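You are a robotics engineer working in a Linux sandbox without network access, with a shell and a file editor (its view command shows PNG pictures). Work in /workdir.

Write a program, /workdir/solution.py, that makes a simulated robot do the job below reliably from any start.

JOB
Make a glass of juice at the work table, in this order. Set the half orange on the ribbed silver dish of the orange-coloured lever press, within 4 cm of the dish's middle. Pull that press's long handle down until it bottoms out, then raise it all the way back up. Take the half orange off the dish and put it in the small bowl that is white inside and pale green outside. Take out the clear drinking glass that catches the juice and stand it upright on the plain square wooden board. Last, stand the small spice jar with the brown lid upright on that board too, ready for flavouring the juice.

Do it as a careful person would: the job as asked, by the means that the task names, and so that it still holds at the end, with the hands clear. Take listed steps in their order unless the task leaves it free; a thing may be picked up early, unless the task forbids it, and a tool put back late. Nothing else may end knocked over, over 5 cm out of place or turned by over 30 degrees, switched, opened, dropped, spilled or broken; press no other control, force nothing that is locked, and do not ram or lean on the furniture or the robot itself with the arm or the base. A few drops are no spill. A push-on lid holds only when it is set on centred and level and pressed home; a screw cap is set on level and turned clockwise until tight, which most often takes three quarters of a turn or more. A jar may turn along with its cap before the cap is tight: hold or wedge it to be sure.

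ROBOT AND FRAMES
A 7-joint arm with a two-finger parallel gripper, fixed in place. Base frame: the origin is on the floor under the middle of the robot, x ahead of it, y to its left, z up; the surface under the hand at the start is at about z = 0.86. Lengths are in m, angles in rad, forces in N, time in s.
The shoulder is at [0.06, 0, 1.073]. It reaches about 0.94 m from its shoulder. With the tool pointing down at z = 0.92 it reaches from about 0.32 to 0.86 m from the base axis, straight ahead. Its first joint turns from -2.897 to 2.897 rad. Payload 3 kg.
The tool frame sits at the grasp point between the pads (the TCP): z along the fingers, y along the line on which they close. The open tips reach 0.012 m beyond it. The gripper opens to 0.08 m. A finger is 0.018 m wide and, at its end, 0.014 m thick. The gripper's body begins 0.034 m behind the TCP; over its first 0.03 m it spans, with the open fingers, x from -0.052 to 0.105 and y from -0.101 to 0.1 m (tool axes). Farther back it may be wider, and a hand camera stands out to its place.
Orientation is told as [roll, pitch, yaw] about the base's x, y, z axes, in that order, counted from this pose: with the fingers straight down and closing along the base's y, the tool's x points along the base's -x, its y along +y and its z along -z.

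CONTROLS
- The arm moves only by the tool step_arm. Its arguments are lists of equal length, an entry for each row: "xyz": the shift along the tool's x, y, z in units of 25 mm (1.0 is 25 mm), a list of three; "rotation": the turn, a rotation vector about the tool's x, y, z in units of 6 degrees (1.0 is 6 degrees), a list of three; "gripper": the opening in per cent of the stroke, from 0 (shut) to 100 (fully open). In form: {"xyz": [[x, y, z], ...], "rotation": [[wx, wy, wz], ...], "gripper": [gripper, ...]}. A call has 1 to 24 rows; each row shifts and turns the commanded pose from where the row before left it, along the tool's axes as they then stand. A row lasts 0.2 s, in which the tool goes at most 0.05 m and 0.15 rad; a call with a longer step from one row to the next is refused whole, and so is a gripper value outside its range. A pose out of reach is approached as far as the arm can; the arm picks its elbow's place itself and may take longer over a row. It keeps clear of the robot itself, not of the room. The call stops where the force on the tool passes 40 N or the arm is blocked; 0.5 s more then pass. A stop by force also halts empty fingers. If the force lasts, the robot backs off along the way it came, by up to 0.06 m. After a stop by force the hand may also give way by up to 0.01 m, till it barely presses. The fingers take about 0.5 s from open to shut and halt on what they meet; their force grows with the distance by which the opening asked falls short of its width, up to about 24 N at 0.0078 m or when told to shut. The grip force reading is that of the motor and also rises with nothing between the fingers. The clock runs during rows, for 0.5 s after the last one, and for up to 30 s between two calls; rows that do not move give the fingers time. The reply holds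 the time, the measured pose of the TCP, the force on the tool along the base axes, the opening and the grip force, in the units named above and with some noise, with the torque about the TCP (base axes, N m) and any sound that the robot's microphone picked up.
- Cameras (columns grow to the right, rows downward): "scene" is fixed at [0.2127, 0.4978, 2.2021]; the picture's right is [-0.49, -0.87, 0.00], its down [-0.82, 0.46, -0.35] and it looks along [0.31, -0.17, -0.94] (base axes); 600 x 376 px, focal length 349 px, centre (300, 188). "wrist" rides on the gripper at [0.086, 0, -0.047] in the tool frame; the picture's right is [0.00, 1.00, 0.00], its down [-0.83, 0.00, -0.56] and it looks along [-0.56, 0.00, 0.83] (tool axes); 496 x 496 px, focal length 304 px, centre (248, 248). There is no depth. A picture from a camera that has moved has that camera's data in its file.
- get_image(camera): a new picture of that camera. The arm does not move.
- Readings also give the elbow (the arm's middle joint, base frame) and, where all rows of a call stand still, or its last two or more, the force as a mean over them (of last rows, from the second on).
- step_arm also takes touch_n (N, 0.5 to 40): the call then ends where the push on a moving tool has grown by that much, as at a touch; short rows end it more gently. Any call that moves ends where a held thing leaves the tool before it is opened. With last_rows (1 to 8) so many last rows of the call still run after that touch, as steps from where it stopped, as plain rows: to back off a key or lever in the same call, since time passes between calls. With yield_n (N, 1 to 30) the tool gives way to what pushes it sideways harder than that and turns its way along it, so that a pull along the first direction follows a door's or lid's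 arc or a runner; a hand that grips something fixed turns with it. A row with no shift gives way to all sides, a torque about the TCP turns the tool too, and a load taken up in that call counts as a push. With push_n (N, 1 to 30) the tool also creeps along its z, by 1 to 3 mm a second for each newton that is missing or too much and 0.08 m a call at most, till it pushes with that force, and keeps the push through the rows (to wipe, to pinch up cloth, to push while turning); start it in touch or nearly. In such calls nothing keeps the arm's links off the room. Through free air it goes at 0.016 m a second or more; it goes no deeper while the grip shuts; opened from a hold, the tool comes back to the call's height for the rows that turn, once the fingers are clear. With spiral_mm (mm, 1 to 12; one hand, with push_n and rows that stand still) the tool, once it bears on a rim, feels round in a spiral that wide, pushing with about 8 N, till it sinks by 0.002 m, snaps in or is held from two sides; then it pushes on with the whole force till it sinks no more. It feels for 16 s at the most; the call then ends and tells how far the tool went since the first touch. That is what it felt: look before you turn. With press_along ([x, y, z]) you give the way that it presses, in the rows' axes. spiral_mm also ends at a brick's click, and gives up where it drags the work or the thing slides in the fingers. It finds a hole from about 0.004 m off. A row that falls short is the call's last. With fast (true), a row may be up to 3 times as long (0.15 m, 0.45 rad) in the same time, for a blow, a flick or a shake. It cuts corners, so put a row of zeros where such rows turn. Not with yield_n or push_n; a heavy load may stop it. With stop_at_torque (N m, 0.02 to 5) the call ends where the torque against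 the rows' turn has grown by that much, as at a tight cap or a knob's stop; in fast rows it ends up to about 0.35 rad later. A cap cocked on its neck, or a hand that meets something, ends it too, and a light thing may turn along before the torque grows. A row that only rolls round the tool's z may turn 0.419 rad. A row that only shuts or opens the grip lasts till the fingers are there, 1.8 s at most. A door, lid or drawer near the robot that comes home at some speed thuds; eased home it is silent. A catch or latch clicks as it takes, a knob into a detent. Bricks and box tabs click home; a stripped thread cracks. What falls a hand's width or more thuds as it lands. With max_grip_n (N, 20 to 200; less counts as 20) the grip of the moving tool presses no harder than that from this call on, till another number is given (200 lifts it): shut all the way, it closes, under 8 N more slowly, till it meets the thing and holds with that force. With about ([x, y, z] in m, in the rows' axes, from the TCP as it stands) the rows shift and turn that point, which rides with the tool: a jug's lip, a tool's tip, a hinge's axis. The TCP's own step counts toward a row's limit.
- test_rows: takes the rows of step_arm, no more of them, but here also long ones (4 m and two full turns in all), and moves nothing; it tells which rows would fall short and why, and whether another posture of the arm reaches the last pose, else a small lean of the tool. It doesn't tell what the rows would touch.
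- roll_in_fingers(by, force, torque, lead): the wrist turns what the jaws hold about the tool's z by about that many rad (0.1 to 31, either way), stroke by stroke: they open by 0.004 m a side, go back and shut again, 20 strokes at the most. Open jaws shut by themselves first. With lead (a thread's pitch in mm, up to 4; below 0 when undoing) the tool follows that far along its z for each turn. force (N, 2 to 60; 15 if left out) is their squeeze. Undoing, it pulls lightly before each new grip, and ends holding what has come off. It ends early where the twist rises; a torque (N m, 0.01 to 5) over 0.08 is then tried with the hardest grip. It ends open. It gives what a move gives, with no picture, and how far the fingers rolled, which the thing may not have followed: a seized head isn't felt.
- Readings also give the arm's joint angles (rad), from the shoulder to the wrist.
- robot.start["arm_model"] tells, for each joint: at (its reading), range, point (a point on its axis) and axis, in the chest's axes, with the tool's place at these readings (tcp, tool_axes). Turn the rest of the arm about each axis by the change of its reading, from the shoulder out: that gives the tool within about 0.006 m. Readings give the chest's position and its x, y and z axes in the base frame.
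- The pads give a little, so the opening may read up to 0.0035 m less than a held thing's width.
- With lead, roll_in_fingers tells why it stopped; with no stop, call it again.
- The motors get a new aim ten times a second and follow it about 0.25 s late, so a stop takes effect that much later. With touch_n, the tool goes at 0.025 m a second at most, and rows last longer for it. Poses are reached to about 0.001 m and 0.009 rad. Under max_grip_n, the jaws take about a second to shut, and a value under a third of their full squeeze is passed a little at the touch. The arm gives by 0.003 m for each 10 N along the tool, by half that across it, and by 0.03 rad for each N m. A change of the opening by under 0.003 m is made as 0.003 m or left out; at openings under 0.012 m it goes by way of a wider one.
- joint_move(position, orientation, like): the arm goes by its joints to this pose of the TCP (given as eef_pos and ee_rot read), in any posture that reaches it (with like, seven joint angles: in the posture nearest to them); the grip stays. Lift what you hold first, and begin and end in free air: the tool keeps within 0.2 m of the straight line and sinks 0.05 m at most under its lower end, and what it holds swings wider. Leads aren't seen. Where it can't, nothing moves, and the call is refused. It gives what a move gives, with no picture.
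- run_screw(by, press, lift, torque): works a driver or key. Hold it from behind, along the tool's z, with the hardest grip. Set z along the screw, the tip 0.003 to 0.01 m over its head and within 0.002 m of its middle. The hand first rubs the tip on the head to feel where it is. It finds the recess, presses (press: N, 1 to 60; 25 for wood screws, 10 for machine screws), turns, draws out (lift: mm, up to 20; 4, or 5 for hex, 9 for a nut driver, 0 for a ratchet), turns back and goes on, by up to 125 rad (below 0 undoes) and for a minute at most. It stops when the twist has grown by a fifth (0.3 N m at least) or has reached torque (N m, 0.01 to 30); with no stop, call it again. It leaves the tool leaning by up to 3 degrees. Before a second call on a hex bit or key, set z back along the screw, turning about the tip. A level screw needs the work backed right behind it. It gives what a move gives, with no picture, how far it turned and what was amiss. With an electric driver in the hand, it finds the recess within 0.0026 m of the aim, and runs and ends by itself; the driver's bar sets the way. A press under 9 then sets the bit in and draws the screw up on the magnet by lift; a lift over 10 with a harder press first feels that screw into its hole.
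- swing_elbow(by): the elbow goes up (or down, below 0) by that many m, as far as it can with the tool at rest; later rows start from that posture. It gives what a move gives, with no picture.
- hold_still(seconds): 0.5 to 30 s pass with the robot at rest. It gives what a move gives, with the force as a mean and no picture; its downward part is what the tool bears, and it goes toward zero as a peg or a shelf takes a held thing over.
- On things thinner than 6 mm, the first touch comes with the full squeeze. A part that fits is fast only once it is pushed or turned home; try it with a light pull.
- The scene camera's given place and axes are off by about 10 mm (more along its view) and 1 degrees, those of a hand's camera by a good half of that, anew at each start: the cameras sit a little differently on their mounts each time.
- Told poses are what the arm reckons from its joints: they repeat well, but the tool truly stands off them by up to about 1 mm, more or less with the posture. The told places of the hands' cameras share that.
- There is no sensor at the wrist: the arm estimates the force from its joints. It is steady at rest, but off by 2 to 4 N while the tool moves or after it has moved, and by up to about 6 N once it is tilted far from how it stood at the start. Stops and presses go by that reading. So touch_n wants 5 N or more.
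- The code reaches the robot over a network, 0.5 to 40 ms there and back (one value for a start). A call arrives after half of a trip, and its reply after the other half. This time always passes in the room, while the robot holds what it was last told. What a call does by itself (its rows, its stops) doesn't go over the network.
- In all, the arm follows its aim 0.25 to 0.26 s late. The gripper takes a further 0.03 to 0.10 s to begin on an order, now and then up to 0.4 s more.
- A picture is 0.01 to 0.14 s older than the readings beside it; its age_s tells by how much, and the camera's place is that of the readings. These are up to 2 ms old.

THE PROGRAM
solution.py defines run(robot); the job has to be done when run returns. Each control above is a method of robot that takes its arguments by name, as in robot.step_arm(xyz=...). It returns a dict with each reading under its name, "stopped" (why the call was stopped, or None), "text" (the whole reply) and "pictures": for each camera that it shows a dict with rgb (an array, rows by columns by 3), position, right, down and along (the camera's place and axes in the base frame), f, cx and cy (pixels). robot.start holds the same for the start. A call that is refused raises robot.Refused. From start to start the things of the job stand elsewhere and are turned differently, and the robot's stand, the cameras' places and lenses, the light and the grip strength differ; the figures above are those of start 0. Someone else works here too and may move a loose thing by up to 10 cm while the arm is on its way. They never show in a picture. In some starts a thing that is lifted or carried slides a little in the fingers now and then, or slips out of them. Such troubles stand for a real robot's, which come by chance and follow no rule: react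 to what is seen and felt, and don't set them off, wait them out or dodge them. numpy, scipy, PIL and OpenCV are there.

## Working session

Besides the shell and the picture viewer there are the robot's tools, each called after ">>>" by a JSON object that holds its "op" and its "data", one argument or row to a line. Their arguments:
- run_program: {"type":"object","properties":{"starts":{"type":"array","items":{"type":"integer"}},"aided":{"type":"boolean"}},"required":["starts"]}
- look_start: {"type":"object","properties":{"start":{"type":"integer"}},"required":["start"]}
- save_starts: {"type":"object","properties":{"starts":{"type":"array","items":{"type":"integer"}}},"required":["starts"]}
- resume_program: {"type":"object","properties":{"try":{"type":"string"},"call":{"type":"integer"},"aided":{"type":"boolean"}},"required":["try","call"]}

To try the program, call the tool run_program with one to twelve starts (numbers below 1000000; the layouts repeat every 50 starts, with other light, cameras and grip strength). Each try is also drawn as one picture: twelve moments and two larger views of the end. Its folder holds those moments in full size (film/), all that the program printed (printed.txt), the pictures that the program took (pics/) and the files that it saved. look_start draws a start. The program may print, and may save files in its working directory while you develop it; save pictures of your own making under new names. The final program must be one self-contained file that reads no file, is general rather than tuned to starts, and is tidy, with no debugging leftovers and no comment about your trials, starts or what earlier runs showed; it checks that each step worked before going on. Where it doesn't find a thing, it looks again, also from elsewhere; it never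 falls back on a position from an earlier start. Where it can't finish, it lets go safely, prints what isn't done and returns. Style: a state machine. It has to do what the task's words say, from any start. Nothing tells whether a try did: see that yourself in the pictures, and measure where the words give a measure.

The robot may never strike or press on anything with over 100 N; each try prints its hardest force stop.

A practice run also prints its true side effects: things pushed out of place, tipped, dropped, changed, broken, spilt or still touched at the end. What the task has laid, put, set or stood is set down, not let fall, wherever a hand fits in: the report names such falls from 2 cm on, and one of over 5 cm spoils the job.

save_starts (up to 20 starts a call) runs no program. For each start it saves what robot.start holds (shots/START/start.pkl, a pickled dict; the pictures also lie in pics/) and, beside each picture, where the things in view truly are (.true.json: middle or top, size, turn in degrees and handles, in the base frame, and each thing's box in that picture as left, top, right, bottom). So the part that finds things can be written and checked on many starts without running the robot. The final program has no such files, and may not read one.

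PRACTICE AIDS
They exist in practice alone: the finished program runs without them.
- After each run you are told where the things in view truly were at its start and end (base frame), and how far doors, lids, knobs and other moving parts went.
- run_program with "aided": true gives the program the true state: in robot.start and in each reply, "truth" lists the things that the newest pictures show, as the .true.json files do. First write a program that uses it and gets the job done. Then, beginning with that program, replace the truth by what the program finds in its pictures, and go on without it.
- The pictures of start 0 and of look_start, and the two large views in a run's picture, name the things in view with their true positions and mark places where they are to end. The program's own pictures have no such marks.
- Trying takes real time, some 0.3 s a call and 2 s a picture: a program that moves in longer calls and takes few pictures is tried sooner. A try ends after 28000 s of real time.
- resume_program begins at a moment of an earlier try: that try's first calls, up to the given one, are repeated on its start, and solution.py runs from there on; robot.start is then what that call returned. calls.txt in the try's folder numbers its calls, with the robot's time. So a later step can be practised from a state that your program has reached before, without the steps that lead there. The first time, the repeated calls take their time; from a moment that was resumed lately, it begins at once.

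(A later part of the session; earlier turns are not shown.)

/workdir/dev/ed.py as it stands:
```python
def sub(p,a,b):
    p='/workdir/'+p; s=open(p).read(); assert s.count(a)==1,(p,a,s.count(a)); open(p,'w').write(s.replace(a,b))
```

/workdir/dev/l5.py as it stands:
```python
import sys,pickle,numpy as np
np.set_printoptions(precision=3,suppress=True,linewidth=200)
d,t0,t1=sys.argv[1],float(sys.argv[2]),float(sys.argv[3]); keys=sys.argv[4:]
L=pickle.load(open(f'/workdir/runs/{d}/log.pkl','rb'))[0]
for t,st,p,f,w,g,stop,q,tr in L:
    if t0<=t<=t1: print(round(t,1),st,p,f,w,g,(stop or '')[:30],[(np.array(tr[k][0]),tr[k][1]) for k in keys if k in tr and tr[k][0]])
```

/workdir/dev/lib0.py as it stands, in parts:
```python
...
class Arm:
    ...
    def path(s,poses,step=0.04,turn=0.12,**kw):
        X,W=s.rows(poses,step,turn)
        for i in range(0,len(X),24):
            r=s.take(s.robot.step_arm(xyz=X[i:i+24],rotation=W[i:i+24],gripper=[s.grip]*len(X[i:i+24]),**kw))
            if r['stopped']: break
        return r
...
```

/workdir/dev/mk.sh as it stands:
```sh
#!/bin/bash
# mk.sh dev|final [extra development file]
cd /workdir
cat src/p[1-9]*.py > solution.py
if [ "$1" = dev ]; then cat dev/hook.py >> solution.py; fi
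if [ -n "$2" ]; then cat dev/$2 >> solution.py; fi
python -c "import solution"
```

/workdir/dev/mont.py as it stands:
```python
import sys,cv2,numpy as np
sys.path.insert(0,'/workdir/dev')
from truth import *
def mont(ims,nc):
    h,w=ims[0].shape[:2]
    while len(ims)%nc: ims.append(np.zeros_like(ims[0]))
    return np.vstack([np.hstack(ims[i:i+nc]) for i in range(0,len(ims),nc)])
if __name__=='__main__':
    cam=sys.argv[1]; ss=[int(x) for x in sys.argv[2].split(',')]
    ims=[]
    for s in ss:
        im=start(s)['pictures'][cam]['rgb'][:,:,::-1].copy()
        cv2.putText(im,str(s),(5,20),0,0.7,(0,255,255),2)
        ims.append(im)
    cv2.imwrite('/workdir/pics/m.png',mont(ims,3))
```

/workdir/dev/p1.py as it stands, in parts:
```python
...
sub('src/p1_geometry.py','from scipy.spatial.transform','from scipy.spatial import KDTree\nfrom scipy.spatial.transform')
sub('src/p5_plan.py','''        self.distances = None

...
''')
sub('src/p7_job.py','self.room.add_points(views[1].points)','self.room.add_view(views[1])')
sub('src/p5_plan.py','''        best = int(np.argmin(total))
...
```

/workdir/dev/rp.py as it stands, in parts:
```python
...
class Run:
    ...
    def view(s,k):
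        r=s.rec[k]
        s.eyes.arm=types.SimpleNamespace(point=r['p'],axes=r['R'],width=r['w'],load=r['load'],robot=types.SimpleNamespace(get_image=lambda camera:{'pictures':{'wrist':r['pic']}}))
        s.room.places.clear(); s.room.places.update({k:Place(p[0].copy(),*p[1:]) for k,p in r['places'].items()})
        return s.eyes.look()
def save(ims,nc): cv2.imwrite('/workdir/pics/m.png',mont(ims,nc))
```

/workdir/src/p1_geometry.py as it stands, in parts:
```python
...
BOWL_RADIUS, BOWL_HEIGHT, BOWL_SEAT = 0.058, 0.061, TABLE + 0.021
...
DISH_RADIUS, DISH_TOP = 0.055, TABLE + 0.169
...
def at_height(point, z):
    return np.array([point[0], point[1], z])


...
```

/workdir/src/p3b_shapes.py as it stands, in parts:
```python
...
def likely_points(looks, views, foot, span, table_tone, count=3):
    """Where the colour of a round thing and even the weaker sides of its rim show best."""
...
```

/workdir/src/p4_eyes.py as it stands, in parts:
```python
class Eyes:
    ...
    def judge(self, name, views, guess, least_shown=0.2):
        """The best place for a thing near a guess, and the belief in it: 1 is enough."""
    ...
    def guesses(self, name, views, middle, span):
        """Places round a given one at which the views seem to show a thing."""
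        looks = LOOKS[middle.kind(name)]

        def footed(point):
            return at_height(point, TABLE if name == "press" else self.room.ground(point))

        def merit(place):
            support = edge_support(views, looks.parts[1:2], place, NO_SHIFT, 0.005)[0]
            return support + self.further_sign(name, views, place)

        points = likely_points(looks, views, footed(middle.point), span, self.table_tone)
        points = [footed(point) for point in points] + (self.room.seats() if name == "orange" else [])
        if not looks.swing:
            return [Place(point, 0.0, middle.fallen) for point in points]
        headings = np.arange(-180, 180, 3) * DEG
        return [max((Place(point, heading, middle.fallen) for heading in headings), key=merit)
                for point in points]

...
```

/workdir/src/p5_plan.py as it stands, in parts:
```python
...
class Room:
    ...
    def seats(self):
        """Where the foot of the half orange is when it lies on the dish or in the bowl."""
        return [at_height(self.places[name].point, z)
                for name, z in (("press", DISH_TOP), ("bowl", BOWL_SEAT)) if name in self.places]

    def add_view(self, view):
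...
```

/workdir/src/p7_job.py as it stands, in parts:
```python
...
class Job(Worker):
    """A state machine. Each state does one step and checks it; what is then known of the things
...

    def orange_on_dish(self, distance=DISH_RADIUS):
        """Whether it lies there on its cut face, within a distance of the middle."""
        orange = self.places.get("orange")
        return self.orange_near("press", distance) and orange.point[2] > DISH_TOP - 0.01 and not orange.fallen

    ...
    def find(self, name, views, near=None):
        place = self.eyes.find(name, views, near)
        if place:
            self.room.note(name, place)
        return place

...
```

>>> {"op": "run_program", "data": {
  "starts": [152,153,155,157,158,160,161,162,163,165,166,168],
  "aided": true
}}

```text
start 152: the program ran to its end; ended at 291 s after 170 calls; force stops 0; side effects: none; picture: runs/052_start152/film.png
truly, at the start (base frame, m): orange half middle [0.3, 0.206, 0.878], turned -1.0 degrees; citrus press dish top [0.605, 0.28, 1.029], turned -90.0 degrees; citrus press lever middle [0.726, 0.28, 1.212], turned to -0.0 degrees (shut 0.0, open 106.0); muesli bowl middle [0.801, 0.091, 0.89], turned -22.0 degrees; juice glass middle [0.605, 0.28, 0.924], turned 90.0 degrees; fruit board top [0.372, 0.567, 0.871], turned 24.0 degrees; spice jar middle [0.597, 0.138, 0.903], turned 118.0 degrees
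truly, at the end (base frame, m): orange half middle [0.8, 0.091, 0.9], turned 90.0 degrees; citrus press dish top [0.605, 0.28, 1.029], turned -90.0 degrees; citrus press lever middle [0.727, 0.28, 1.212], turned to -0.0 degrees (shut 0.0, open 106.0); muesli bowl middle [0.801, 0.091, 0.89], turned -22.0 degrees; juice glass middle [0.392, 0.607, 0.92], turned 151.0 degrees; fruit board top [0.372, 0.567, 0.871], turned 24.0 degrees; spice jar middle [0.345, 0.526, 0.915], turned 90.0 degrees; lid middle [0.345, 0.526, 0.954], turned 90.0 degrees; fruit board middle [0.372, 0.567, 0.866], turned 24.0 degrees; walnut middle [0.584, 0.544, 0.88], turned 91.0 degrees; walnut middle [0.578, 0.496, 0.881], turned 90.0 degrees; walnut middle [0.578, 0.584, 0.88], turned 90.0 degrees; walnut middle [0.623, 0.54, 0.881], turned 90.0 degrees; walnut middle [0.614, 0.494, 0.877], turned 98.0 degrees; nut tray middle [0.6, 0.54, 0.87], turned 90.0 degrees; walnut middle [0.631, 0.578, 0.878], turned 80.0 degrees
truly, parts that move: citrus press lever turns from 0 (shut) to 106 (open) degrees: -0 at the start, -0 to 96.5 on the way, -0 at the end; oat flaker crank turns from 0 (shut) to 360 (open) degrees: 0 at the start, 0 to 0 on the way, 0 at the end; churn crank turns from 0 (shut) to 360 (open) degrees: -0 at the start, -0 to -0 on the way, -0 at the end; nutcracker lever turns from 0 (shut) to 106 (open) degrees: -0 at the start, -0 to -0 on the way, -0 at the end; churn paddle turns from 0 (shut) to 360 (open) degrees: -0 at the start, -0 to -0 on the way, -0 at the end
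   16 take_orange watch orange 0.0 94
take_orange: the orange is not where it was
   19 search find orange 1.72 1 
   41 final_check see board 1.41 17

start 153: the program ran to its end; ended at 277 s after 157 calls; force stops 0; side effects: none; picture: runs/052_start153/film.png
truly, at the start (base frame, m): orange half middle [0.488, 0.192, 0.878], turned -93.0 degrees; citrus press dish top [0.655, 0.33, 1.029], turned -90.0 degrees; citrus press lever middle [0.776, 0.33, 1.212], turned to -0.0 degrees (shut 0.0, open 106.0); muesli bowl middle [0.852, 0.214, 0.89], turned -18.0 degrees; juice glass middle [0.655, 0.33, 0.924], turned 90.0 degrees; fruit board top [0.43, 0.632, 0.871], turned -178.0 degrees; spice jar middle [0.427, -0.17, 0.903], turned -141.0 degrees
truly, at the end (base frame, m): orange half middle [0.853, 0.215, 0.899], turned -98.0 degrees; citrus press dish top [0.655, 0.33, 1.029], turned -90.0 degrees; citrus press lever middle [0.776, 0.33, 1.212], turned to -0.0 degrees (shut 0.0, open 106.0); muesli bowl middle [0.852, 0.214, 0.89], turned -18.0 degrees; juice glass middle [0.446, 0.67, 0.92], turned 161.0 degrees; fruit board top [0.43, 0.632, 0.871], turned -178.0 degrees; spice jar middle [0.398, 0.589, 0.915], turned -86.0 degrees; lid middle [0.398, 0.589, 0.954], turned -86.0 degrees; fruit board middle [0.43, 0.632, 0.866], turned -178.0 degrees; walnut middle [0.634, 0.594, 0.88], turned 91.0 degrees; walnut middle [0.628, 0.634, 0.88], turned 90.0 degrees; walnut middle [0.628, 0.546, 0.881], turned 90.0 degrees
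truly, parts that move: citrus press lever turns from 0 (shut) to 106 (open) degrees: -0 at the start, -0 to 97 on the way, -0 at the end; oat flaker crank turns from 0 (shut) to 360 (open) degrees: 0 at the start, 0 to 0 on the way, 0 at the end; churn crank turns from 0 (shut) to 360 (open) degrees: -0 at the start, -0 to -0 on the way, -0 at the end; nutcracker lever turns from 0 (shut) to 106 (open) degrees: -0 at the start, -0 to -0 on the way, -0 at the end; churn paddle turns from 0 (shut) to 360 (open) degrees: -0 at the start, -0 to -0 on the way, -0 at the end

start 155: the program ran to its end; ended at 274 s after 155 calls; force stops 0; side effects: none; picture: runs/052_start155/film.png
truly, at the start (base frame, m): orange half middle [0.312, 0.196, 0.878], turned -95.0 degrees; citrus press dish top [0.605, 0.28, 1.029], turned -90.0 degrees; citrus press lever middle [0.726, 0.28, 1.212], turned to -0.0 degrees (shut 0.0, open 106.0); muesli bowl middle [0.758, 0.05, 0.89], turned -89.0 degrees; juice glass middle [0.605, 0.28, 0.924], turned 90.0 degrees; fruit board top [0.354, 0.601, 0.871], turned 178.0 degrees; spice jar middle [0.542, -0.129, 0.903], turned -24.0 degrees
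truly, at the end (base frame, m): orange half middle [0.761, 0.049, 0.9], turned -75.0 degrees; citrus press dish top [0.605, 0.28, 1.029], turned -90.0 degrees; citrus press lever middle [0.726, 0.28, 1.212], turned to -0.0 degrees (shut 0.0, open 106.0); muesli bowl middle [0.758, 0.05, 0.89], turned -89.0 degrees; juice glass middle [0.338, 0.644, 0.92], turned 164.0 degrees; fruit board top [0.354, 0.601, 0.871], turned 178.0 degrees; spice jar middle [0.376, 0.559, 0.915], turned 67.0 degrees; lid middle [0.376, 0.559, 0.954], turned 67.0 degrees; fruit board middle [0.354, 0.601, 0.866], turned 178.0 degrees; walnut middle [0.578, 0.584, 0.88], turned 90.0 degrees; walnut middle [0.584, 0.544, 0.88], turned 91.0 degrees; walnut middle [0.578, 0.496, 0.881], turned 90.0 degrees; walnut middle [0.623, 0.54, 0.881], turned 90.0 degrees; nut tray middle [0.6, 0.54, 0.87], turned 90.0 degrees; walnut middle [0.614, 0.494, 0.877], turned 98.0 degrees; walnut middle [0.631, 0.578, 0.878], turned 80.0 degrees
truly, parts that move: citrus press lever turns from 0 (shut) to 106 (open) degrees: -0 at the start, -0 to 96.4 on the way, -0 at the end; oat flaker crank turns from 0 (shut) to 360 (open) degrees: 0 at the start, 0 to 0 on the way, 0 at the end; churn crank turns from 0 (shut) to 360 (open) degrees: -0 at the start, -0 to -0 on the way, -0 at the end; nutcracker lever turns from 0 (shut) to 106 (open) degrees: -0 at the start, -0 to -0 on the way, -0 at the end; churn paddle turns from 0 (shut) to 360 (open) degrees: -0 at the start, -0 to -0 on the way, -0 at the end

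start 157: the program ran to its end; ended at 322 s after 181 calls; force stops 0; side effects: none; picture: runs/052_start157/film.png
truly, at the start (base frame, m): orange half middle [0.321, 0.231, 0.878], turned -75.0 degrees; citrus press dish top [0.605, 0.28, 1.029], turned -90.0 degrees; citrus press lever middle [0.726, 0.28, 1.212], turned to -0.0 degrees (shut 0.0, open 106.0); muesli bowl middle [0.58, 0.002, 0.89], turned 40.0 degrees; juice glass middle [0.605, 0.28, 0.924], turned 90.0 degrees; fruit board top [0.364, 0.676, 0.871], turned -119.0 degrees; spice jar middle [0.349, -0.153, 0.903], turned -122.0 degrees
truly, at the end (base frame, m): orange half middle [0.58, 0.002, 0.9], turned -140.0 degrees; citrus press dish top [0.605, 0.28, 1.029], turned -90.0 degrees; citrus press lever middle [0.726, 0.28, 1.212], turned to -0.0 degrees (shut 0.0, open 106.0); muesli bowl middle [0.581, 0.002, 0.89], turned 40.0 degrees; juice glass middle [0.379, 0.718, 0.92], turned 154.0 degrees; fruit board top [0.364, 0.676, 0.871], turned -119.0 degrees; spice jar middle [0.335, 0.633, 0.915], turned 2.0 degrees; lid middle [0.335, 0.633, 0.954], turned 2.0 degrees; fruit board middle [0.364, 0.676, 0.866], turned -119.0 degrees; walnut middle [0.578, 0.584, 0.88], turned 90.0 degrees; walnut middle [0.584, 0.544, 0.88], turned 91.0 degrees; walnut middle [0.578, 0.496, 0.881], turned 90.0 degrees; nut tray middle [0.6, 0.54, 0.87], turned 90.0 degrees; walnut middle [0.623, 0.54, 0.881], turned 90.0 degrees; walnut middle [0.631, 0.578, 0.878], turned 80.0 degrees; walnut middle [0.614, 0.494, 0.877], turned 98.0 degrees
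truly, parts that move: citrus press lever turns from 0 (shut) to 106 (open) degrees: -0 at the start, -0 to 96.5 on the way, -0 at the end; oat flaker crank turns from 0 (shut) to 360 (open) degrees: 0 at the start, 0 to 0 on the way, 0 at the end; churn crank turns from 0 (shut) to 360 (open) degrees: -0 at the start, -0 to -0 on the way, -0 at the end; nutcracker lever turns from 0 (shut) to 106 (open) degrees: -0 at the start, -0 to -0 on the way, -0 at the end; churn paddle turns from 0 (shut) to 360 (open) degrees: -0 at the start, -0 to -0 on the way, -0 at the end
  stop fill_bowl 166.6 [0.521 0.153 1.064] [ 1.7  0.1 -2.2] 0.0442 stopped in row 14: the held thing left the tool; t
fill_bowl: the orange has left the fingers
   24 search find orange 1.6 2

start 158: the program ran to its end; ended at 1161 s after 993 calls; force stops 0; side effects: orange half was let fall 2 cm into its place; picture: runs/052_start158/film.png
truly, at the start (base frame, m): orange half middle [0.295, 0.185, 0.878], turned 97.0 degrees; citrus press dish top [0.605, 0.28, 1.029], turned -90.0 degrees; citrus press lever middle [0.726, 0.28, 1.212], turned to -0.0 degrees (shut 0.0, open 106.0); muesli bowl middle [0.552, 0.073, 0.89], turned 99.0 degrees; juice glass middle [0.605, 0.28, 0.924], turned 90.0 degrees; fruit board top [0.376, 0.555, 0.871], turned -128.0 degrees; spice jar middle [0.389, 0.024, 0.903], turned 39.0 degrees
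truly, at the end (base frame, m): orange half middle [0.554, 0.285, 1.048], turned 175.0 degrees; citrus press dish top [0.605, 0.281, 1.029], turned -90.0 degrees; citrus press lever middle [0.727, 0.28, 1.212], turned to -0.0 degrees (shut 0.0, open 106.0); muesli bowl middle [0.552, 0.073, 0.89], turned 99.0 degrees; juice glass middle [0.605, 0.281, 0.924], turned 90.0 degrees; fruit board top [0.376, 0.555, 0.871], turned -128.0 degrees; spice jar middle [0.389, 0.024, 0.903], turned 39.0 degrees
truly, parts that move: citrus press lever turns from 0 (shut) to 106 (open) degrees: -0 at the start, -0 to 96.4 on the way, -0 at the end; oat flaker crank turns from 0 (shut) to 360 (open) degrees: 0 at the start, 0 to 0 on the way, 0 at the end; churn crank turns from 0 (shut) to 360 (open) degrees: -0 at the start, -0 to -0 on the way, -0 at the end; nutcracker lever turns from 0 (shut) to 106 (open) degrees: -0 at the start, -0 to -0 on the way, -0 at the end
   15 take_orange see orange 0.0 76
take_orange: the orange is not where it was
   18 search find orange 1.72 1 
  stop take_orange 172.0 [0.517 0.284 1.091] [ 0.4 -0.8 -1.5] 0.0456 stopped in row 8: the held thing left the tool; th
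take_orange: the orange has left the fingers
   28 search find orange 0.0 -1 
   31 search find orange 0.0 -1 
   34 search find orange 0.0 -1 
   52 search find orange 0.0 -1 
   67 search find orange 0.0 -1 
search: the orange is nowhere to be seen
   70 search find orange 0.0 -1 
   73 search find orange 0.0 -1 
   76 search find orange 0.0 -1 
   94 search find orange 0.0 -1 
   109 search find orange 0.0 -1 
search: the orange is nowhere to be seen
   112 search find orange 0.0 -1 
   115 search find orange 0.0 -1 
   118 search find orange 0.0 -1 
   136 search find orange 0.0 -1 
   151 search find orange 0.0 -1 
search: the orange is nowhere to be seen
   154 search find orange 0.0 -1 
   157 search find orange 0.0 -1 
   160 search find orange 0.0 -1 
   178 search find orange 0.0 -1 
   193 search find orange 0.0 -1 
search: the orange is nowhere to be seen
   196 search find orange 0.0 -1 
   199 search find orange 0.0 -1 
   202 search find orange 0.0 -1 
   220 search find orange 0.0 -1 
   235 search find orange 0.0 -1 
search: the orange is nowhere to be seen
   238 search find orange 0.0 -1 
   241 search find orange 0.0 -1 
   244 search find orange 0.0 -1 
   262 search find orange 0.0 -1 
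   277 search find orange 0.0 -1 
search: the orange is nowhere to be seen
   280 search find orange 0.0 -1 
   283 search find orange 0.0 -1 
   286 search find orange 0.0 -1 
   304 search find orange 0.0 -1 
   319 search find orange 0.0 -1 
search: the orange is nowhere to be seen
Not done: putting it in the bowl, standing the glass on the board, standing the jar on the board, the final check

start 160: the program ran to its end; ended at 283 s after 157 calls; force stops 0; side effects: none; picture: runs/052_start160/film.png
truly, at the start (base frame, m): orange half middle [0.336, 0.112, 0.878], turned 82.0 degrees; citrus press dish top [0.605, 0.28, 1.029], turned -90.0 degrees; citrus press lever middle [0.726, 0.28, 1.212], turned to -0.0 degrees (shut 0.0, open 106.0); muesli bowl middle [0.63, 0.0, 0.89], turned 150.0 degrees; juice glass middle [0.605, 0.28, 0.924], turned 90.0 degrees; fruit board top [0.376, 0.538, 0.871], turned 2.0 degrees; spice jar middle [0.53, -0.198, 0.903], turned 124.0 degrees
truly, at the end (base frame, m): orange half middle [0.629, -0.001, 0.9], turned 155.0 degrees; citrus press dish top [0.608, 0.285, 1.029], turned -93.0 degrees; citrus press lever middle [0.729, 0.279, 1.212], turned to -0.0 degrees (shut 0.0, open 106.0); muesli bowl middle [0.63, -0.001, 0.89], turned 150.0 degrees; juice glass middle [0.428, 0.548, 0.92], turned 174.0 degrees; fruit board top [0.376, 0.538, 0.871], turned 2.0 degrees; spice jar middle [0.341, 0.511, 0.915], turned -152.0 degrees; lid middle [0.341, 0.511, 0.954], turned -152.0 degrees; walnut middle [0.578, 0.496, 0.881], turned 90.0 degrees; fruit board middle [0.376, 0.538, 0.866], turned 2.0 degrees; walnut middle [0.584, 0.544, 0.88], turned 91.0 degrees; walnut middle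 [0.578, 0.584, 0.88], turned 90.0 degrees; walnut middle [0.614, 0.494, 0.877], turned 98.0 degrees; walnut middle [0.623, 0.54, 0.881], turned 90.0 degrees; nut tray middle [0.6, 0.54, 0.87], turned 90.0 degrees; walnut middle [0.631, 0.578, 0.878], turned 80.0 degrees
truly, parts that move: citrus press lever turns from 0 (shut) to 106 (open) degrees: -0 at the start, -0 to 96.5 on the way, -0 at the end; oat flaker crank turns from 0 (shut) to 360 (open) degrees: 0 at the start, 0 to 0 on the way, 0 at the end; churn crank turns from 0 (shut) to 360 (open) degrees: -0 at the start, -0 to -0 on the way, -0 at the end; nutcracker lever turns from 0 (shut) to 106 (open) degrees: -0 at the start, -0 to -0 on the way, -0 at the end; churn paddle turns from 0 (shut) to 360 (open) degrees: -0 at the start, -0 to -0 on the way, -0 at the end

start 161: the program ran to its end; ended at 396 s after 233 calls; force stops 0; side effects: orange half was let fall 2 cm into its place; picture: runs/052_start161/film.png
truly, at the start (base frame, m): orange half middle [0.295, 0.203, 0.878], turned -25.0 degrees; citrus press dish top [0.605, 0.23, 1.029], turned -90.0 degrees; citrus press lever middle [0.726, 0.23, 1.212], turned to -0.0 degrees (shut 0.0, open 106.0); muesli bowl middle [0.796, 0.039, 0.89], turned 38.0 degrees; juice glass middle [0.605, 0.23, 0.924], turned 90.0 degrees; fruit board top [0.386, 0.645, 0.871], turned 75.0 degrees; spice jar middle [0.438, -0.064, 0.903], turned 85.0 degrees
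truly, at the end (base frame, m): orange half middle [0.794, 0.04, 0.9], turned 22.0 degrees; citrus press dish top [0.606, 0.232, 1.029], turned -91.0 degrees; citrus press lever middle [0.727, 0.23, 1.212], turned to -0.0 degrees (shut 0.0, open 106.0); muesli bowl middle [0.796, 0.039, 0.89], turned 38.0 degrees; juice glass middle [0.402, 0.697, 0.92], turned 163.0 degrees; fruit board top [0.386, 0.645, 0.871], turned 75.0 degrees; spice jar middle [0.383, 0.609, 0.915], turned -147.0 degrees; walnut middle [0.584, 0.494, 0.88], turned 91.0 degrees; lid middle [0.383, 0.609, 0.954], turned -147.0 degrees; walnut middle [0.578, 0.534, 0.88], turned 90.0 degrees; walnut middle [0.623, 0.49, 0.881], turned 90.0 degrees; walnut middle [0.578, 0.446, 0.881], turned 90.0 degrees; walnut middle [0.631, 0.528, 0.878], turned 80.0 degrees; walnut middle [0.614, 0.444, 0.877], turned 98.0 degrees; nut tray middle [0.6, 0.49, 0.87], turned 90.0 degrees; waffle plate middle [0.615, 0.68, 0.869], turned 90.0 degrees
truly, parts that move: citrus press lever turns from 0 (shut) to 106 (open) degrees: -0 at the start, -0 to 96.4 on the way, -0 at the end; oat flaker crank turns from 0 (shut) to 360 (open) degrees: 0 at the start, 0 to 0 on the way, 0 at the end; churn crank turns from 0 (shut) to 360 (open) degrees: -0 at the start, -0 to -0 on the way, -0 at the end; nutcracker lever turns from 0 (shut) to 106 (open) degrees: -0 at the start, -0 to -0 on the way, -0 at the end; churn paddle turns from 0 (shut) to 360 (open) degrees: -0 at the start, -0 to -0 on the way, -0 at the end
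  stop load_press 67.9 [0.376 0.218 1.001] [-1.   0.2 -1.1] 0.0 stopped in row 6: the held thing left the tool; th
load_press: the orange has left the fingers
   19 search find orange 1.26 2 
  stop take_orange 90.2 [0.344 0.239 0.956] [-0.4  0.3 -2.5] 0.0 stopped in row 6: the held thing left the tool; th
take_orange: the orange has left the fingers
   24 search find orange 1.2 1 
   26 take_orange watch orange 0.0 77
take_orange: the orange is not where it was
   29 search find orange 1.12 0 
   44 stand_glass see board 1.66 12
   45 take_jar plan (-90, 72) 4.1 14.6
  stop take_jar 323.9 [ 0.438 -0.063  1.01 ] [-0.1 -0.1 -1. ] 0.0047 stopped in row 7: the held thing left the tool; th
take_jar: the jar has left the fingers
   50 search find jar 1.21 41 fallen
   51 take_jar see jar 1.18 41
   56 final_check see board 1.59 9

start 162: the program ran to its end; ended at 271 s after 158 calls; force stops 0; side effects: none; picture: runs/052_start162/film.png
truly, at the start (base frame, m): orange half middle [0.347, 0.31, 0.878], turned -145.0 degrees; citrus press dish top [0.655, 0.28, 1.029], turned -90.0 degrees; citrus press lever middle [0.776, 0.28, 1.212], turned to -0.0 degrees (shut 0.0, open 106.0); muesli bowl middle [0.676, -0.012, 0.89], turned -20.0 degrees; juice glass middle [0.655, 0.28, 0.924], turned 90.0 degrees; fruit board top [0.402, 0.514, 0.871], turned -88.0 degrees; spice jar middle [0.492, -0.003, 0.903], turned 25.0 degrees
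truly, at the end (base frame, m): orange half middle [0.675, -0.011, 0.9], turned -159.0 degrees; citrus press dish top [0.655, 0.28, 1.029], turned -90.0 degrees; citrus press lever middle [0.776, 0.28, 1.212], turned to -0.0 degrees (shut 0.0, open 106.0); muesli bowl middle [0.676, -0.012, 0.89], turned -21.0 degrees; juice glass middle [0.42, 0.551, 0.92], turned 134.0 degrees; fruit board top [0.402, 0.514, 0.871], turned -88.0 degrees; spice jar middle [0.397, 0.466, 0.915], turned 134.0 degrees; lid middle [0.397, 0.466, 0.954], turned 134.0 degrees; fruit board middle [0.402, 0.514, 0.866], turned -88.0 degrees; walnut middle [0.628, 0.496, 0.881], turned 90.0 degrees; walnut middle [0.634, 0.544, 0.88], turned 91.0 degrees; walnut middle [0.628, 0.584, 0.88], turned 90.0 degrees; walnut middle [0.664, 0.494, 0.877], turned 98.0 degrees; citrus press middle [0.6, 0.28, 0.976], turned -90.0 degrees; walnut middle [0.673, 0.54, 0.881], turned 90.0 degrees; nut tray middle [0.65, 0.54, 0.87], turned 90.0 degrees
truly, parts that move: citrus press lever turns from 0 (shut) to 106 (open) degrees: -0 at the start, -0 to 96.4 on the way, -0 at the end; churn crank turns from 0 (shut) to 360 (open) degrees: -0 at the start, -0 to -0 on the way, -0 at the end; oat flaker crank turns from 0 (shut) to 360 (open) degrees: 0 at the start, 0 to 0 on the way, 0 at the end; nutcracker lever turns from 0 (shut) to 106 (open) degrees: -0 at the start, -0 to -0 on the way, -0 at the end; churn paddle turns from 0 (shut) to 360 (open) degrees: -0 at the start, -0 to -0 on the way, -0 at the end

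start 163: the program ran to its end; ended at 290 s after 159 calls; force stops 0; side effects: orange half was let fall 2 cm into its place; picture: runs/052_start163/film.png
truly, at the start (base frame, m): orange half middle [0.359, 0.099, 0.878], turned -36.0 degrees; citrus press dish top [0.605, 0.28, 1.029], turned -90.0 degrees; citrus press lever middle [0.726, 0.28, 1.212], turned to -0.0 degrees (shut 0.0, open 106.0); muesli bowl middle [0.795, 0.055, 0.89], turned -38.0 degrees; juice glass middle [0.605, 0.28, 0.924], turned 90.0 degrees; fruit board top [0.358, 0.708, 0.871], turned 142.0 degrees; spice jar middle [0.553, -0.074, 0.903], turned 4.0 degrees
truly, at the end (base frame, m): orange half middle [0.8, 0.054, 0.9], turned 166.0 degrees; citrus press dish top [0.605, 0.28, 1.029], turned -90.0 degrees; citrus press lever middle [0.726, 0.28, 1.212], turned to -0.0 degrees (shut 0.0, open 106.0); muesli bowl middle [0.795, 0.056, 0.89], turned -38.0 degrees; juice glass middle [0.374, 0.745, 0.92], turned 162.0 degrees; fruit board top [0.358, 0.708, 0.871], turned 142.0 degrees; spice jar middle [0.38, 0.661, 0.915], turned 77.0 degrees; lid middle [0.38, 0.661, 0.954], turned 77.0 degrees; fruit board middle [0.358, 0.708, 0.866], turned 142.0 degrees
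truly, parts that move: citrus press lever turns from 0 (shut) to 106 (open) degrees: -0 at the start, -0 to 96.4 on the way, -0 at the end; oat flaker crank turns from 0 (shut) to 360 (open) degrees: 0 at the start, 0 to 0 on the way, 0 at the end; churn crank turns from 0 (shut) to 360 (open) degrees: -0 at the start, -0 to -0 on the way, -0 at the end; nutcracker lever turns from 0 (shut) to 106 (open) degrees: -0 at the start, -0 to -0 on the way, -0 at the end; churn paddle turns from 0 (shut) to 360 (open) degrees: -0 at the start, -0 to -0 on the way, -0 at the end
   35 final_check see jar 1.1 0

start 165: the program ran to its end; ended at 273 s after 158 calls; force stops 0; side effects: none; picture: runs/052_start165/film.png
truly, at the start (base frame, m): orange half middle [0.297, 0.281, 0.878], turned -136.0 degrees; citrus press dish top [0.605, 0.28, 1.029], turned -90.0 degrees; citrus press lever middle [0.726, 0.28, 1.212], turned to -0.0 degrees (shut 0.0, open 106.0); muesli bowl middle [0.802, 0.077, 0.89], turned -164.0 degrees; juice glass middle [0.605, 0.28, 0.924], turned 90.0 degrees; fruit board top [0.39, 0.486, 0.871], turned 80.0 degrees; spice jar middle [0.591, -0.055, 0.903], turned -31.0 degrees
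truly, at the end (base frame, m): orange half middle [0.802, 0.076, 0.9], turned -77.0 degrees; citrus press dish top [0.606, 0.282, 1.029], turned -91.0 degrees; citrus press lever middle [0.727, 0.28, 1.212], turned to -0.0 degrees (shut 0.0, open 106.0); muesli bowl middle [0.802, 0.076, 0.89], turned -164.0 degrees; juice glass middle [0.411, 0.522, 0.92], turned 99.0 degrees; fruit board top [0.39, 0.486, 0.871], turned 80.0 degrees; spice jar middle [0.36, 0.444, 0.915], turned 4.0 degrees; lid middle [0.36, 0.444, 0.954], turned 4.0 degrees; fruit board middle [0.39, 0.486, 0.866], turned 80.0 degrees; citrus press middle [0.551, 0.282, 0.976], turned -91.0 degrees; walnut middle [0.578, 0.496, 0.881], turned 90.0 degrees; walnut middle [0.584, 0.544, 0.88], turned 91.0 degrees; walnut middle [0.614, 0.494, 0.877], turned 98.0 degrees; walnut middle [0.623, 0.54, 0.881], turned 90.0 degrees; walnut middle [0.578, 0.584, 0.88], turned 90.0 degrees; nut tray middle [0.6, 0.54, 0.87], turned 90.0 degrees
truly, parts that move: citrus press lever turns from 0 (shut) to 106 (open) degrees: -0 at the start, -0 to 96.4 on the way, -0 at the end; oat flaker crank turns from 0 (shut) to 360 (open) degrees: 0 at the start, 0 to 0 on the way, 0 at the end; churn crank turns from 0 (shut) to 360 (open) degrees: -0 at the start, -0 to -0 on the way, -0 at the end; nutcracker lever turns from 0 (shut) to 106 (open) degrees: -0 at the start, -0 to -0 on the way, -0 at the end; churn paddle turns from 0 (shut) to 360 (open) degrees: -0 at the start, -0 to -0 on the way, -0 at the end

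start 166: the program ran to its end; ended at 304 s after 177 calls; force stops 0; side effects: none; picture: runs/052_start166/film.png
truly, at the start (base frame, m): orange half middle [0.294, 0.248, 0.878], turned -112.0 degrees; citrus press dish top [0.605, 0.28, 1.029], turned -90.0 degrees; citrus press lever middle [0.726, 0.28, 1.212], turned to -0.0 degrees (shut 0.0, open 106.0); muesli bowl middle [0.694, 0.116, 0.89], turned 69.0 degrees; juice glass middle [0.605, 0.28, 0.924], turned 90.0 degrees; fruit board top [0.383, 0.591, 0.871], turned -6.0 degrees; spice jar middle [0.472, -0.007, 0.903], turned -120.0 degrees
truly, at the end (base frame, m): orange half middle [0.694, 0.115, 0.9], turned -25.0 degrees; citrus press dish top [0.605, 0.281, 1.029], turned -90.0 degrees; citrus press lever middle [0.727, 0.28, 1.212], turned to -0.0 degrees (shut 0.0, open 106.0); muesli bowl middle [0.694, 0.116, 0.89], turned 69.0 degrees; juice glass middle [0.412, 0.633, 0.92], turned 151.0 degrees; fruit board top [0.383, 0.591, 0.871], turned -6.0 degrees; spice jar middle [0.366, 0.551, 0.915], turned -171.0 degrees; lid middle [0.366, 0.551, 0.954], turned -171.0 degrees; walnut middle [0.583, 0.545, 0.88], turned 91.0 degrees; walnut middle [0.578, 0.584, 0.88], turned 90.0 degrees; walnut middle [0.578, 0.496, 0.881], turned 90.0 degrees; fruit board middle [0.383, 0.591, 0.866], turned -6.0 degrees; walnut middle [0.623, 0.54, 0.881], turned 90.0 degrees; walnut middle [0.614, 0.494, 0.877], turned 98.0 degrees; nut tray middle [0.6, 0.54, 0.87], turned 90.0 degrees; walnut middle [0.631, 0.578, 0.878], turned 80.0 degrees
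truly, parts that move: citrus press lever turns from 0 (shut) to 106 (open) degrees: -0 at the start, -0 to 96.4 on the way, -0 at the end; oat flaker crank turns from 0 (shut) to 360 (open) degrees: 0 at the start, 0 to 0 on the way, 0 at the end; churn crank turns from 0 (shut) to 360 (open) degrees: -0 at the start, -0 to -0 on the way, -0 at the end; nutcracker lever turns from 0 (shut) to 106 (open) degrees: -0 at the start, -0 to -0 on the way, -0 at the end; churn paddle turns from 0 (shut) to 360 (open) degrees: -0 at the start, -0 to -0 on the way, -0 at the end
  stop take_jar 245.6 [ 0.471 -0.006  0.995] [-2.1 -2.1  0.4] 0.0 stopped in row 6: the held thing left the tool; th
take_jar: the jar has left the fingers
   35 search find jar 1.22 41 fallen
   36 take_jar see jar 1.42 42

start 168: the program ran to its end; ended at 269 s after 156 calls; force stops 0; side effects: none; picture: runs/052_start168/film.png
truly, at the start (base frame, m): orange half middle [0.337, 0.176, 0.878], turned 91.0 degrees; citrus press dish top [0.605, 0.28, 1.029], turned -90.0 degrees; citrus press lever middle [0.726, 0.28, 1.212], turned to -0.0 degrees (shut 0.0, open 106.0); muesli bowl middle [0.646, 0.009, 0.89], turned -93.0 degrees; juice glass middle [0.605, 0.28, 0.924], turned 90.0 degrees; fruit board top [0.371, 0.513, 0.871], turned 53.0 degrees; spice jar middle [0.274, 0.018, 0.903], turned 31.0 degrees
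truly, at the end (base frame, m): orange half middle [0.645, 0.01, 0.9], turned 124.0 degrees; citrus press dish top [0.605, 0.28, 1.029], turned -90.0 degrees; citrus press lever middle [0.726, 0.28, 1.212], turned to -0.0 degrees (shut 0.0, open 106.0); muesli bowl middle [0.646, 0.009, 0.89], turned -93.0 degrees; juice glass middle [0.388, 0.554, 0.92], turned 129.0 degrees; fruit board top [0.371, 0.513, 0.871], turned 53.0 degrees; spice jar middle [0.366, 0.464, 0.915], turned -111.0 degrees; lid middle [0.366, 0.464, 0.954], turned -111.0 degrees; fruit board middle [0.371, 0.513, 0.866], turned 53.0 degrees; walnut middle [0.578, 0.496, 0.881], turned 90.0 degrees; walnut middle [0.583, 0.545, 0.88], turned 91.0 degrees; walnut middle [0.578, 0.584, 0.88], turned 90.0 degrees; walnut middle [0.614, 0.494, 0.877], turned 98.0 degrees; walnut middle [0.623, 0.54, 0.881], turned 90.0 degrees; citrus press middle [0.55, 0.28, 0.976], turned -90.0 degrees; nut tray middle [0.6, 0.54, 0.87], turned 90.0 degrees
truly, parts that move: citrus press lever turns from 0 (shut) to 106 (open) degrees: -0 at the start, -0 to 96.4 on the way, -0 at the end; oat flaker crank turns from 0 (shut) to 360 (open) degrees: 0 at the start, 0 to 0 on the way, 0 at the end; churn crank turns from 0 (shut) to 360 (open) degrees: -0 at the start, -0 to -0 on the way, -0 at the end; nutcracker lever turns from 0 (shut) to 106 (open) degrees: -0 at the start, -0 to -0 on the way, -0 at the end; churn paddle turns from 0 (shut) to 360 (open) degrees: -0 at the start, -0 to -0 on the way, -0 at the end
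```

```bash
cd /workdir/dev && python - <<'EOF'
from rp import *
R=Run('052_start158')
print([t for t in R.rec[40]['truth'] if t['name']=='orange half'])
print(R.rec[27]['places'])
ims=[R.rec[k]['pic']['rgb'][...,::-1].copy() for k in (27,30,33)]
save(ims,3)
EOF
python l5.py 052_start158 160 176 'orange half'
```

```text
[{'name': 'orange half', 'centre': [0.554, 0.285, 1.048], 'size': [0.074, 0.074, 0.037], 'yaw': 175.0, 'tilt': 0, 'foot_top_z': [1.03, 1.067]}]
{'glass': (array([0.6065, 0.281 , 0.876 ]), 0.0, False), 'press': (array([0.6065, 0.281 , 0.86  ]), np.float64(-0.0125), False), 'board': (array([0.371, 0.552, 0.872]), np.float64(0.9075712110370514), False), 'bowl': (array([0.553 , 0.0745, 0.86  ]), np.float64(0.0), False), 'jar': (array([0.389 , 0.0255, 0.86  ]), np.float64(0.0), False), 'orange': (array([0.5174, 0.2836, 0.876 ]), 0.0, False)}
160.3 squeeze [0.458 0.278 1.169] [ 1.1 -1.6 -0.8] 0.0798 0.0  [(array([0.606, 0.282, 1.047]), 0)]
161.1 squeeze [0.458 0.278 1.169] [ 1.1 -1.7 -0.8] 0.0798 0.1 a pose is out of reach [(array([0.606, 0.282, 1.047]), 0)]
162.2 take_orange [0.458 0.278 1.169] [ 1.2 -1.7 -0.8] 0.0798 0.0 a pose is out of reach [(array([0.606, 0.282, 1.047]), 0)]
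163.9 take_orange [0.496 0.284 1.094] [ 0.5 -0.9 -0.3] 0.0798 0.0  [(array([0.606, 0.282, 1.047]), 0)]
165.8 take_orange [0.607 0.282 1.075] [ 0.3 -0.3 -1.2] 0.0798 0.1  [(array([0.606, 0.282, 1.047]), 0)]
168.2 take_orange [0.607 0.283 1.046] [ 1.2 -1.7 -2.1] 0.0798 0.0  [(array([0.606, 0.282, 1.047]), 0)]
169.9 take_orange [0.607 0.283 1.046] [-0.1 -1.7 -0.6] 0.0676 18.9  [(array([0.606, 0.283, 1.048]), 0)]
172.0 take_orange [0.517 0.284 1.091] [ 0.4 -0.8 -1.5] 0.0456 0.1 stopped in row 8: the held thi [(array([0.554, 0.285, 1.048]), 0)]
173.2 recover [0.517 0.283 1.091] [ 0.5 -0.8 -1.5] 0.0794 0.0  [(array([0.554, 0.285, 1.048]), 0)]
174.3 recover [0.496 0.283 1.094] [ 1.7 -0.4 -2. ] 0.0794 0.0  [(array([0.554, 0.285, 1.048]), 0)]
175.2 recover [0.497 0.283 1.094] [ 1.6 -0.4 -2. ] 0.0794 0.0  [(array([0.554, 0.285, 1.048]), 0)]
```

View /workdir/pics/m.png

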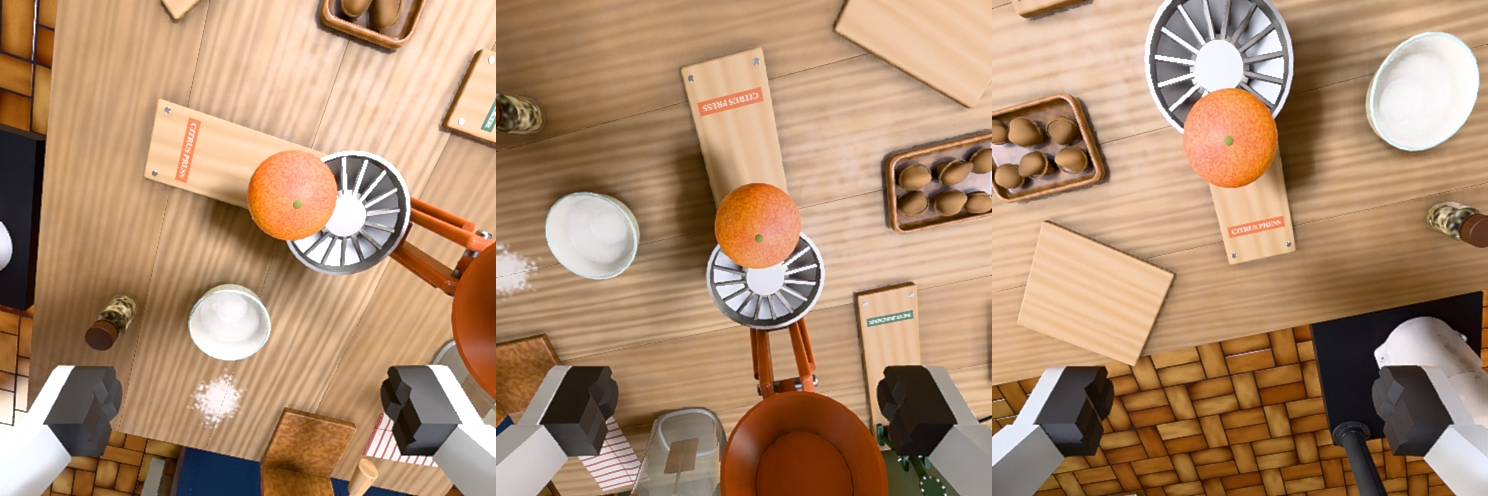

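```bash
cd /workdir && python - <<'EOF'
import sys; sys.path.insert(0,'dev')
from ed import sub
sub('src/p5_plan.py','''        """Where the foot of the half orange is when it lies on the dish or in the bowl."""
        return [at_height(self.places[name].point, z)
                for name, z in (("press", DISH_TOP), ("bowl", BOWL_SEAT)) if name in self.places]
''','''        """Where the foot of the half orange is on the dish or in the bowl, and how far off it may be."""
        seats = ("press", DISH_TOP, DISH_RADIUS), ("bowl", BOWL_SEAT, 0.015)
        return [(at_height(self.places[name].point, z), off) for name, z, off in seats if name in self.places]
''')
sub('src/p4_eyes.py','''        points = [footed(point) for point in points] + (self.room.seats() if name == "orange" else [])
''','''        points = [footed(point) for point in points]
        for seat, off in self.room.seats() if name == "orange" else []:
            beside, = likely_points(looks, views, seat, (off, off), self.table_tone, count=1)
            points += [seat, at_height(beside, seat[2])]
''')
sub('src/p7_job.py','def orange_on_dish(self, distance=DISH_RADIUS):','def orange_on_dish(self, distance=DISH_RADIUS + 0.015):')
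EOF
cd dev && python - <<'EOF'
from rp import *
import time
R=Run('052_start158')
for ks in ((26,27,28),(29,30,31),(32,33,34),range(35,53)):
    V=[R.view(k) for k in ks]; t=time.process_time()
    p=R.eyes.find('orange',V,R.room.places['orange'] if len(V)==3 else None); print(p,p and R.eyes.judge('orange',V,p)[1],time.process_time()-t)
EOF
cd .. && bash dev/mk.sh dev && grep -n " 17[2-6]\.[0-9] s" runs/052_start158/calls.txt
```

```text
Place(point=array([0.5545, 0.2861, 1.029 ]), heading=np.float64(0.0), fallen=False) 1.6690876773014847 0.42597483000000014
Place(point=array([0.5535, 0.2856, 1.029 ]), heading=np.float64(0.0), fallen=False) 1.678923580612107 0.41066495999999986
Place(point=array([0.5535, 0.2861, 1.029 ]), heading=np.float64(0.0), fallen=False) 1.6332586190293306 0.42622214000000014
Place(point=array([0.5545, 0.2861, 1.029 ]), heading=np.float64(0.0), fallen=False) 1.5851456484594209 3.5799844890000005
103:103 172.0 s step_arm
104:104 173.2 s step_arm
105:105 174.3 s step_arm
106:106 175.2 s step_arm
107:107 176.5 s test_rows
```

```bash
cd /workdir && cat > dev/pressed.py <<'EOF'
_init=Job.__init__
def init(self,robot):
    _init(self,robot); self.pressed=True
Job.__init__=init
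EOF
bash dev/mk.sh dev pressed.py
```

```text
(no output)
```

>>> {"op": "resume_program", "data": {
  "try": "052_start158",
  "call": 106
}}

```text
start 158: the program crashed; ended at 175 s after 0 calls; force stops 0; side effects: orange half was let fall 2 cm into its place; picture: runs/053_start158/film.png
truly, at the start (base frame, m): orange half middle [0.295, 0.185, 0.878], turned 97.0 degrees; citrus press dish top [0.605, 0.28, 1.029], turned -90.0 degrees; citrus press lever middle [0.726, 0.28, 1.212], turned to -0.0 degrees (shut 0.0, open 106.0); muesli bowl middle [0.552, 0.073, 0.89], turned 99.0 degrees; juice glass middle [0.605, 0.28, 0.924], turned 90.0 degrees; fruit board top [0.376, 0.555, 0.871], turned -128.0 degrees; spice jar middle [0.389, 0.024, 0.903], turned 39.0 degrees
truly, at the end (base frame, m): orange half middle [0.554, 0.285, 1.048], turned 175.0 degrees; citrus press dish top [0.605, 0.281, 1.029], turned -90.0 degrees; citrus press lever middle [0.727, 0.28, 1.212], turned to -0.0 degrees (shut 0.0, open 106.0); muesli bowl middle [0.552, 0.073, 0.89], turned 99.0 degrees; juice glass middle [0.605, 0.281, 0.924], turned 90.0 degrees; fruit board top [0.376, 0.555, 0.871], turned -128.0 degrees; spice jar middle [0.389, 0.024, 0.903], turned 39.0 degrees; citrus press middle [0.55, 0.282, 0.976], turned -90.0 degrees; walnut middle [0.578, 0.496, 0.881], turned 90.0 degrees; lid middle [0.389, 0.024, 0.942], turned 39.0 degrees; walnut middle [0.614, 0.494, 0.877], turned 98.0 degrees; walnut middle [0.583, 0.545, 0.88], turned 91.0 degrees; walnut middle [0.623, 0.54, 0.881], turned 90.0 degrees; nut tray middle [0.6, 0.54, 0.87], turned 90.0 degrees; fruit board middle [0.376, 0.555, 0.866], turned -128.0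 degrees; walnut middle [0.578, 0.584, 0.88], turned 90.0 degrees
truly, parts that move: citrus press lever turns from 0 (shut) to 106 (open) degrees: -0 at the start, -0 to 96.4 on the way, -0 at the end; oat flaker crank turns from 0 (shut) to 360 (open) degrees: 0 at the start, 0 to 0 on the way, 0 at the end; churn crank turns from 0 (shut) to 360 (open) degrees: -0 at the start, -0 to -0 on the way, -0 at the end; nutcracker lever turns from 0 (shut) to 106 (open) degrees: -0 at the start, -0 to -0 on the way, -0 at the end
Traceback (most recent call last):
  File "solution.py", line 1748, in run
    job=Job(_Robot(robot)); JOB.append(job)
  File "solution.py", line 1753, in init
    _init(self,robot); self.pressed=True
    ~~~~~^^^^^^^^^^^^
  File "solution.py", line 1305, in __init__
    super().__init__(robot)
    ~~~~~~~~~~~~~~~~^^^^^^^
  File "solution.py", line 1089, in __init__
    self.eyes = Eyes(self.arm, self.room)
                ~~~~^^^^^^^^^^^^^^^^^^^^^
  File "solution.py", line 739, in __init__
    told = arm.robot.start["pictures"]["wrist"]["position"]
           ~~~~~~~~~~~~~~~~~~~~~~~~~~~^^^^^^^^^
KeyError: 'wrist'
```

```bash
cd /workdir && bash dev/mk.sh dev
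```

```text
(no output)
```

```bash
cd /workdir && bash dev/mk.sh dev
```

```text
(no output)
```

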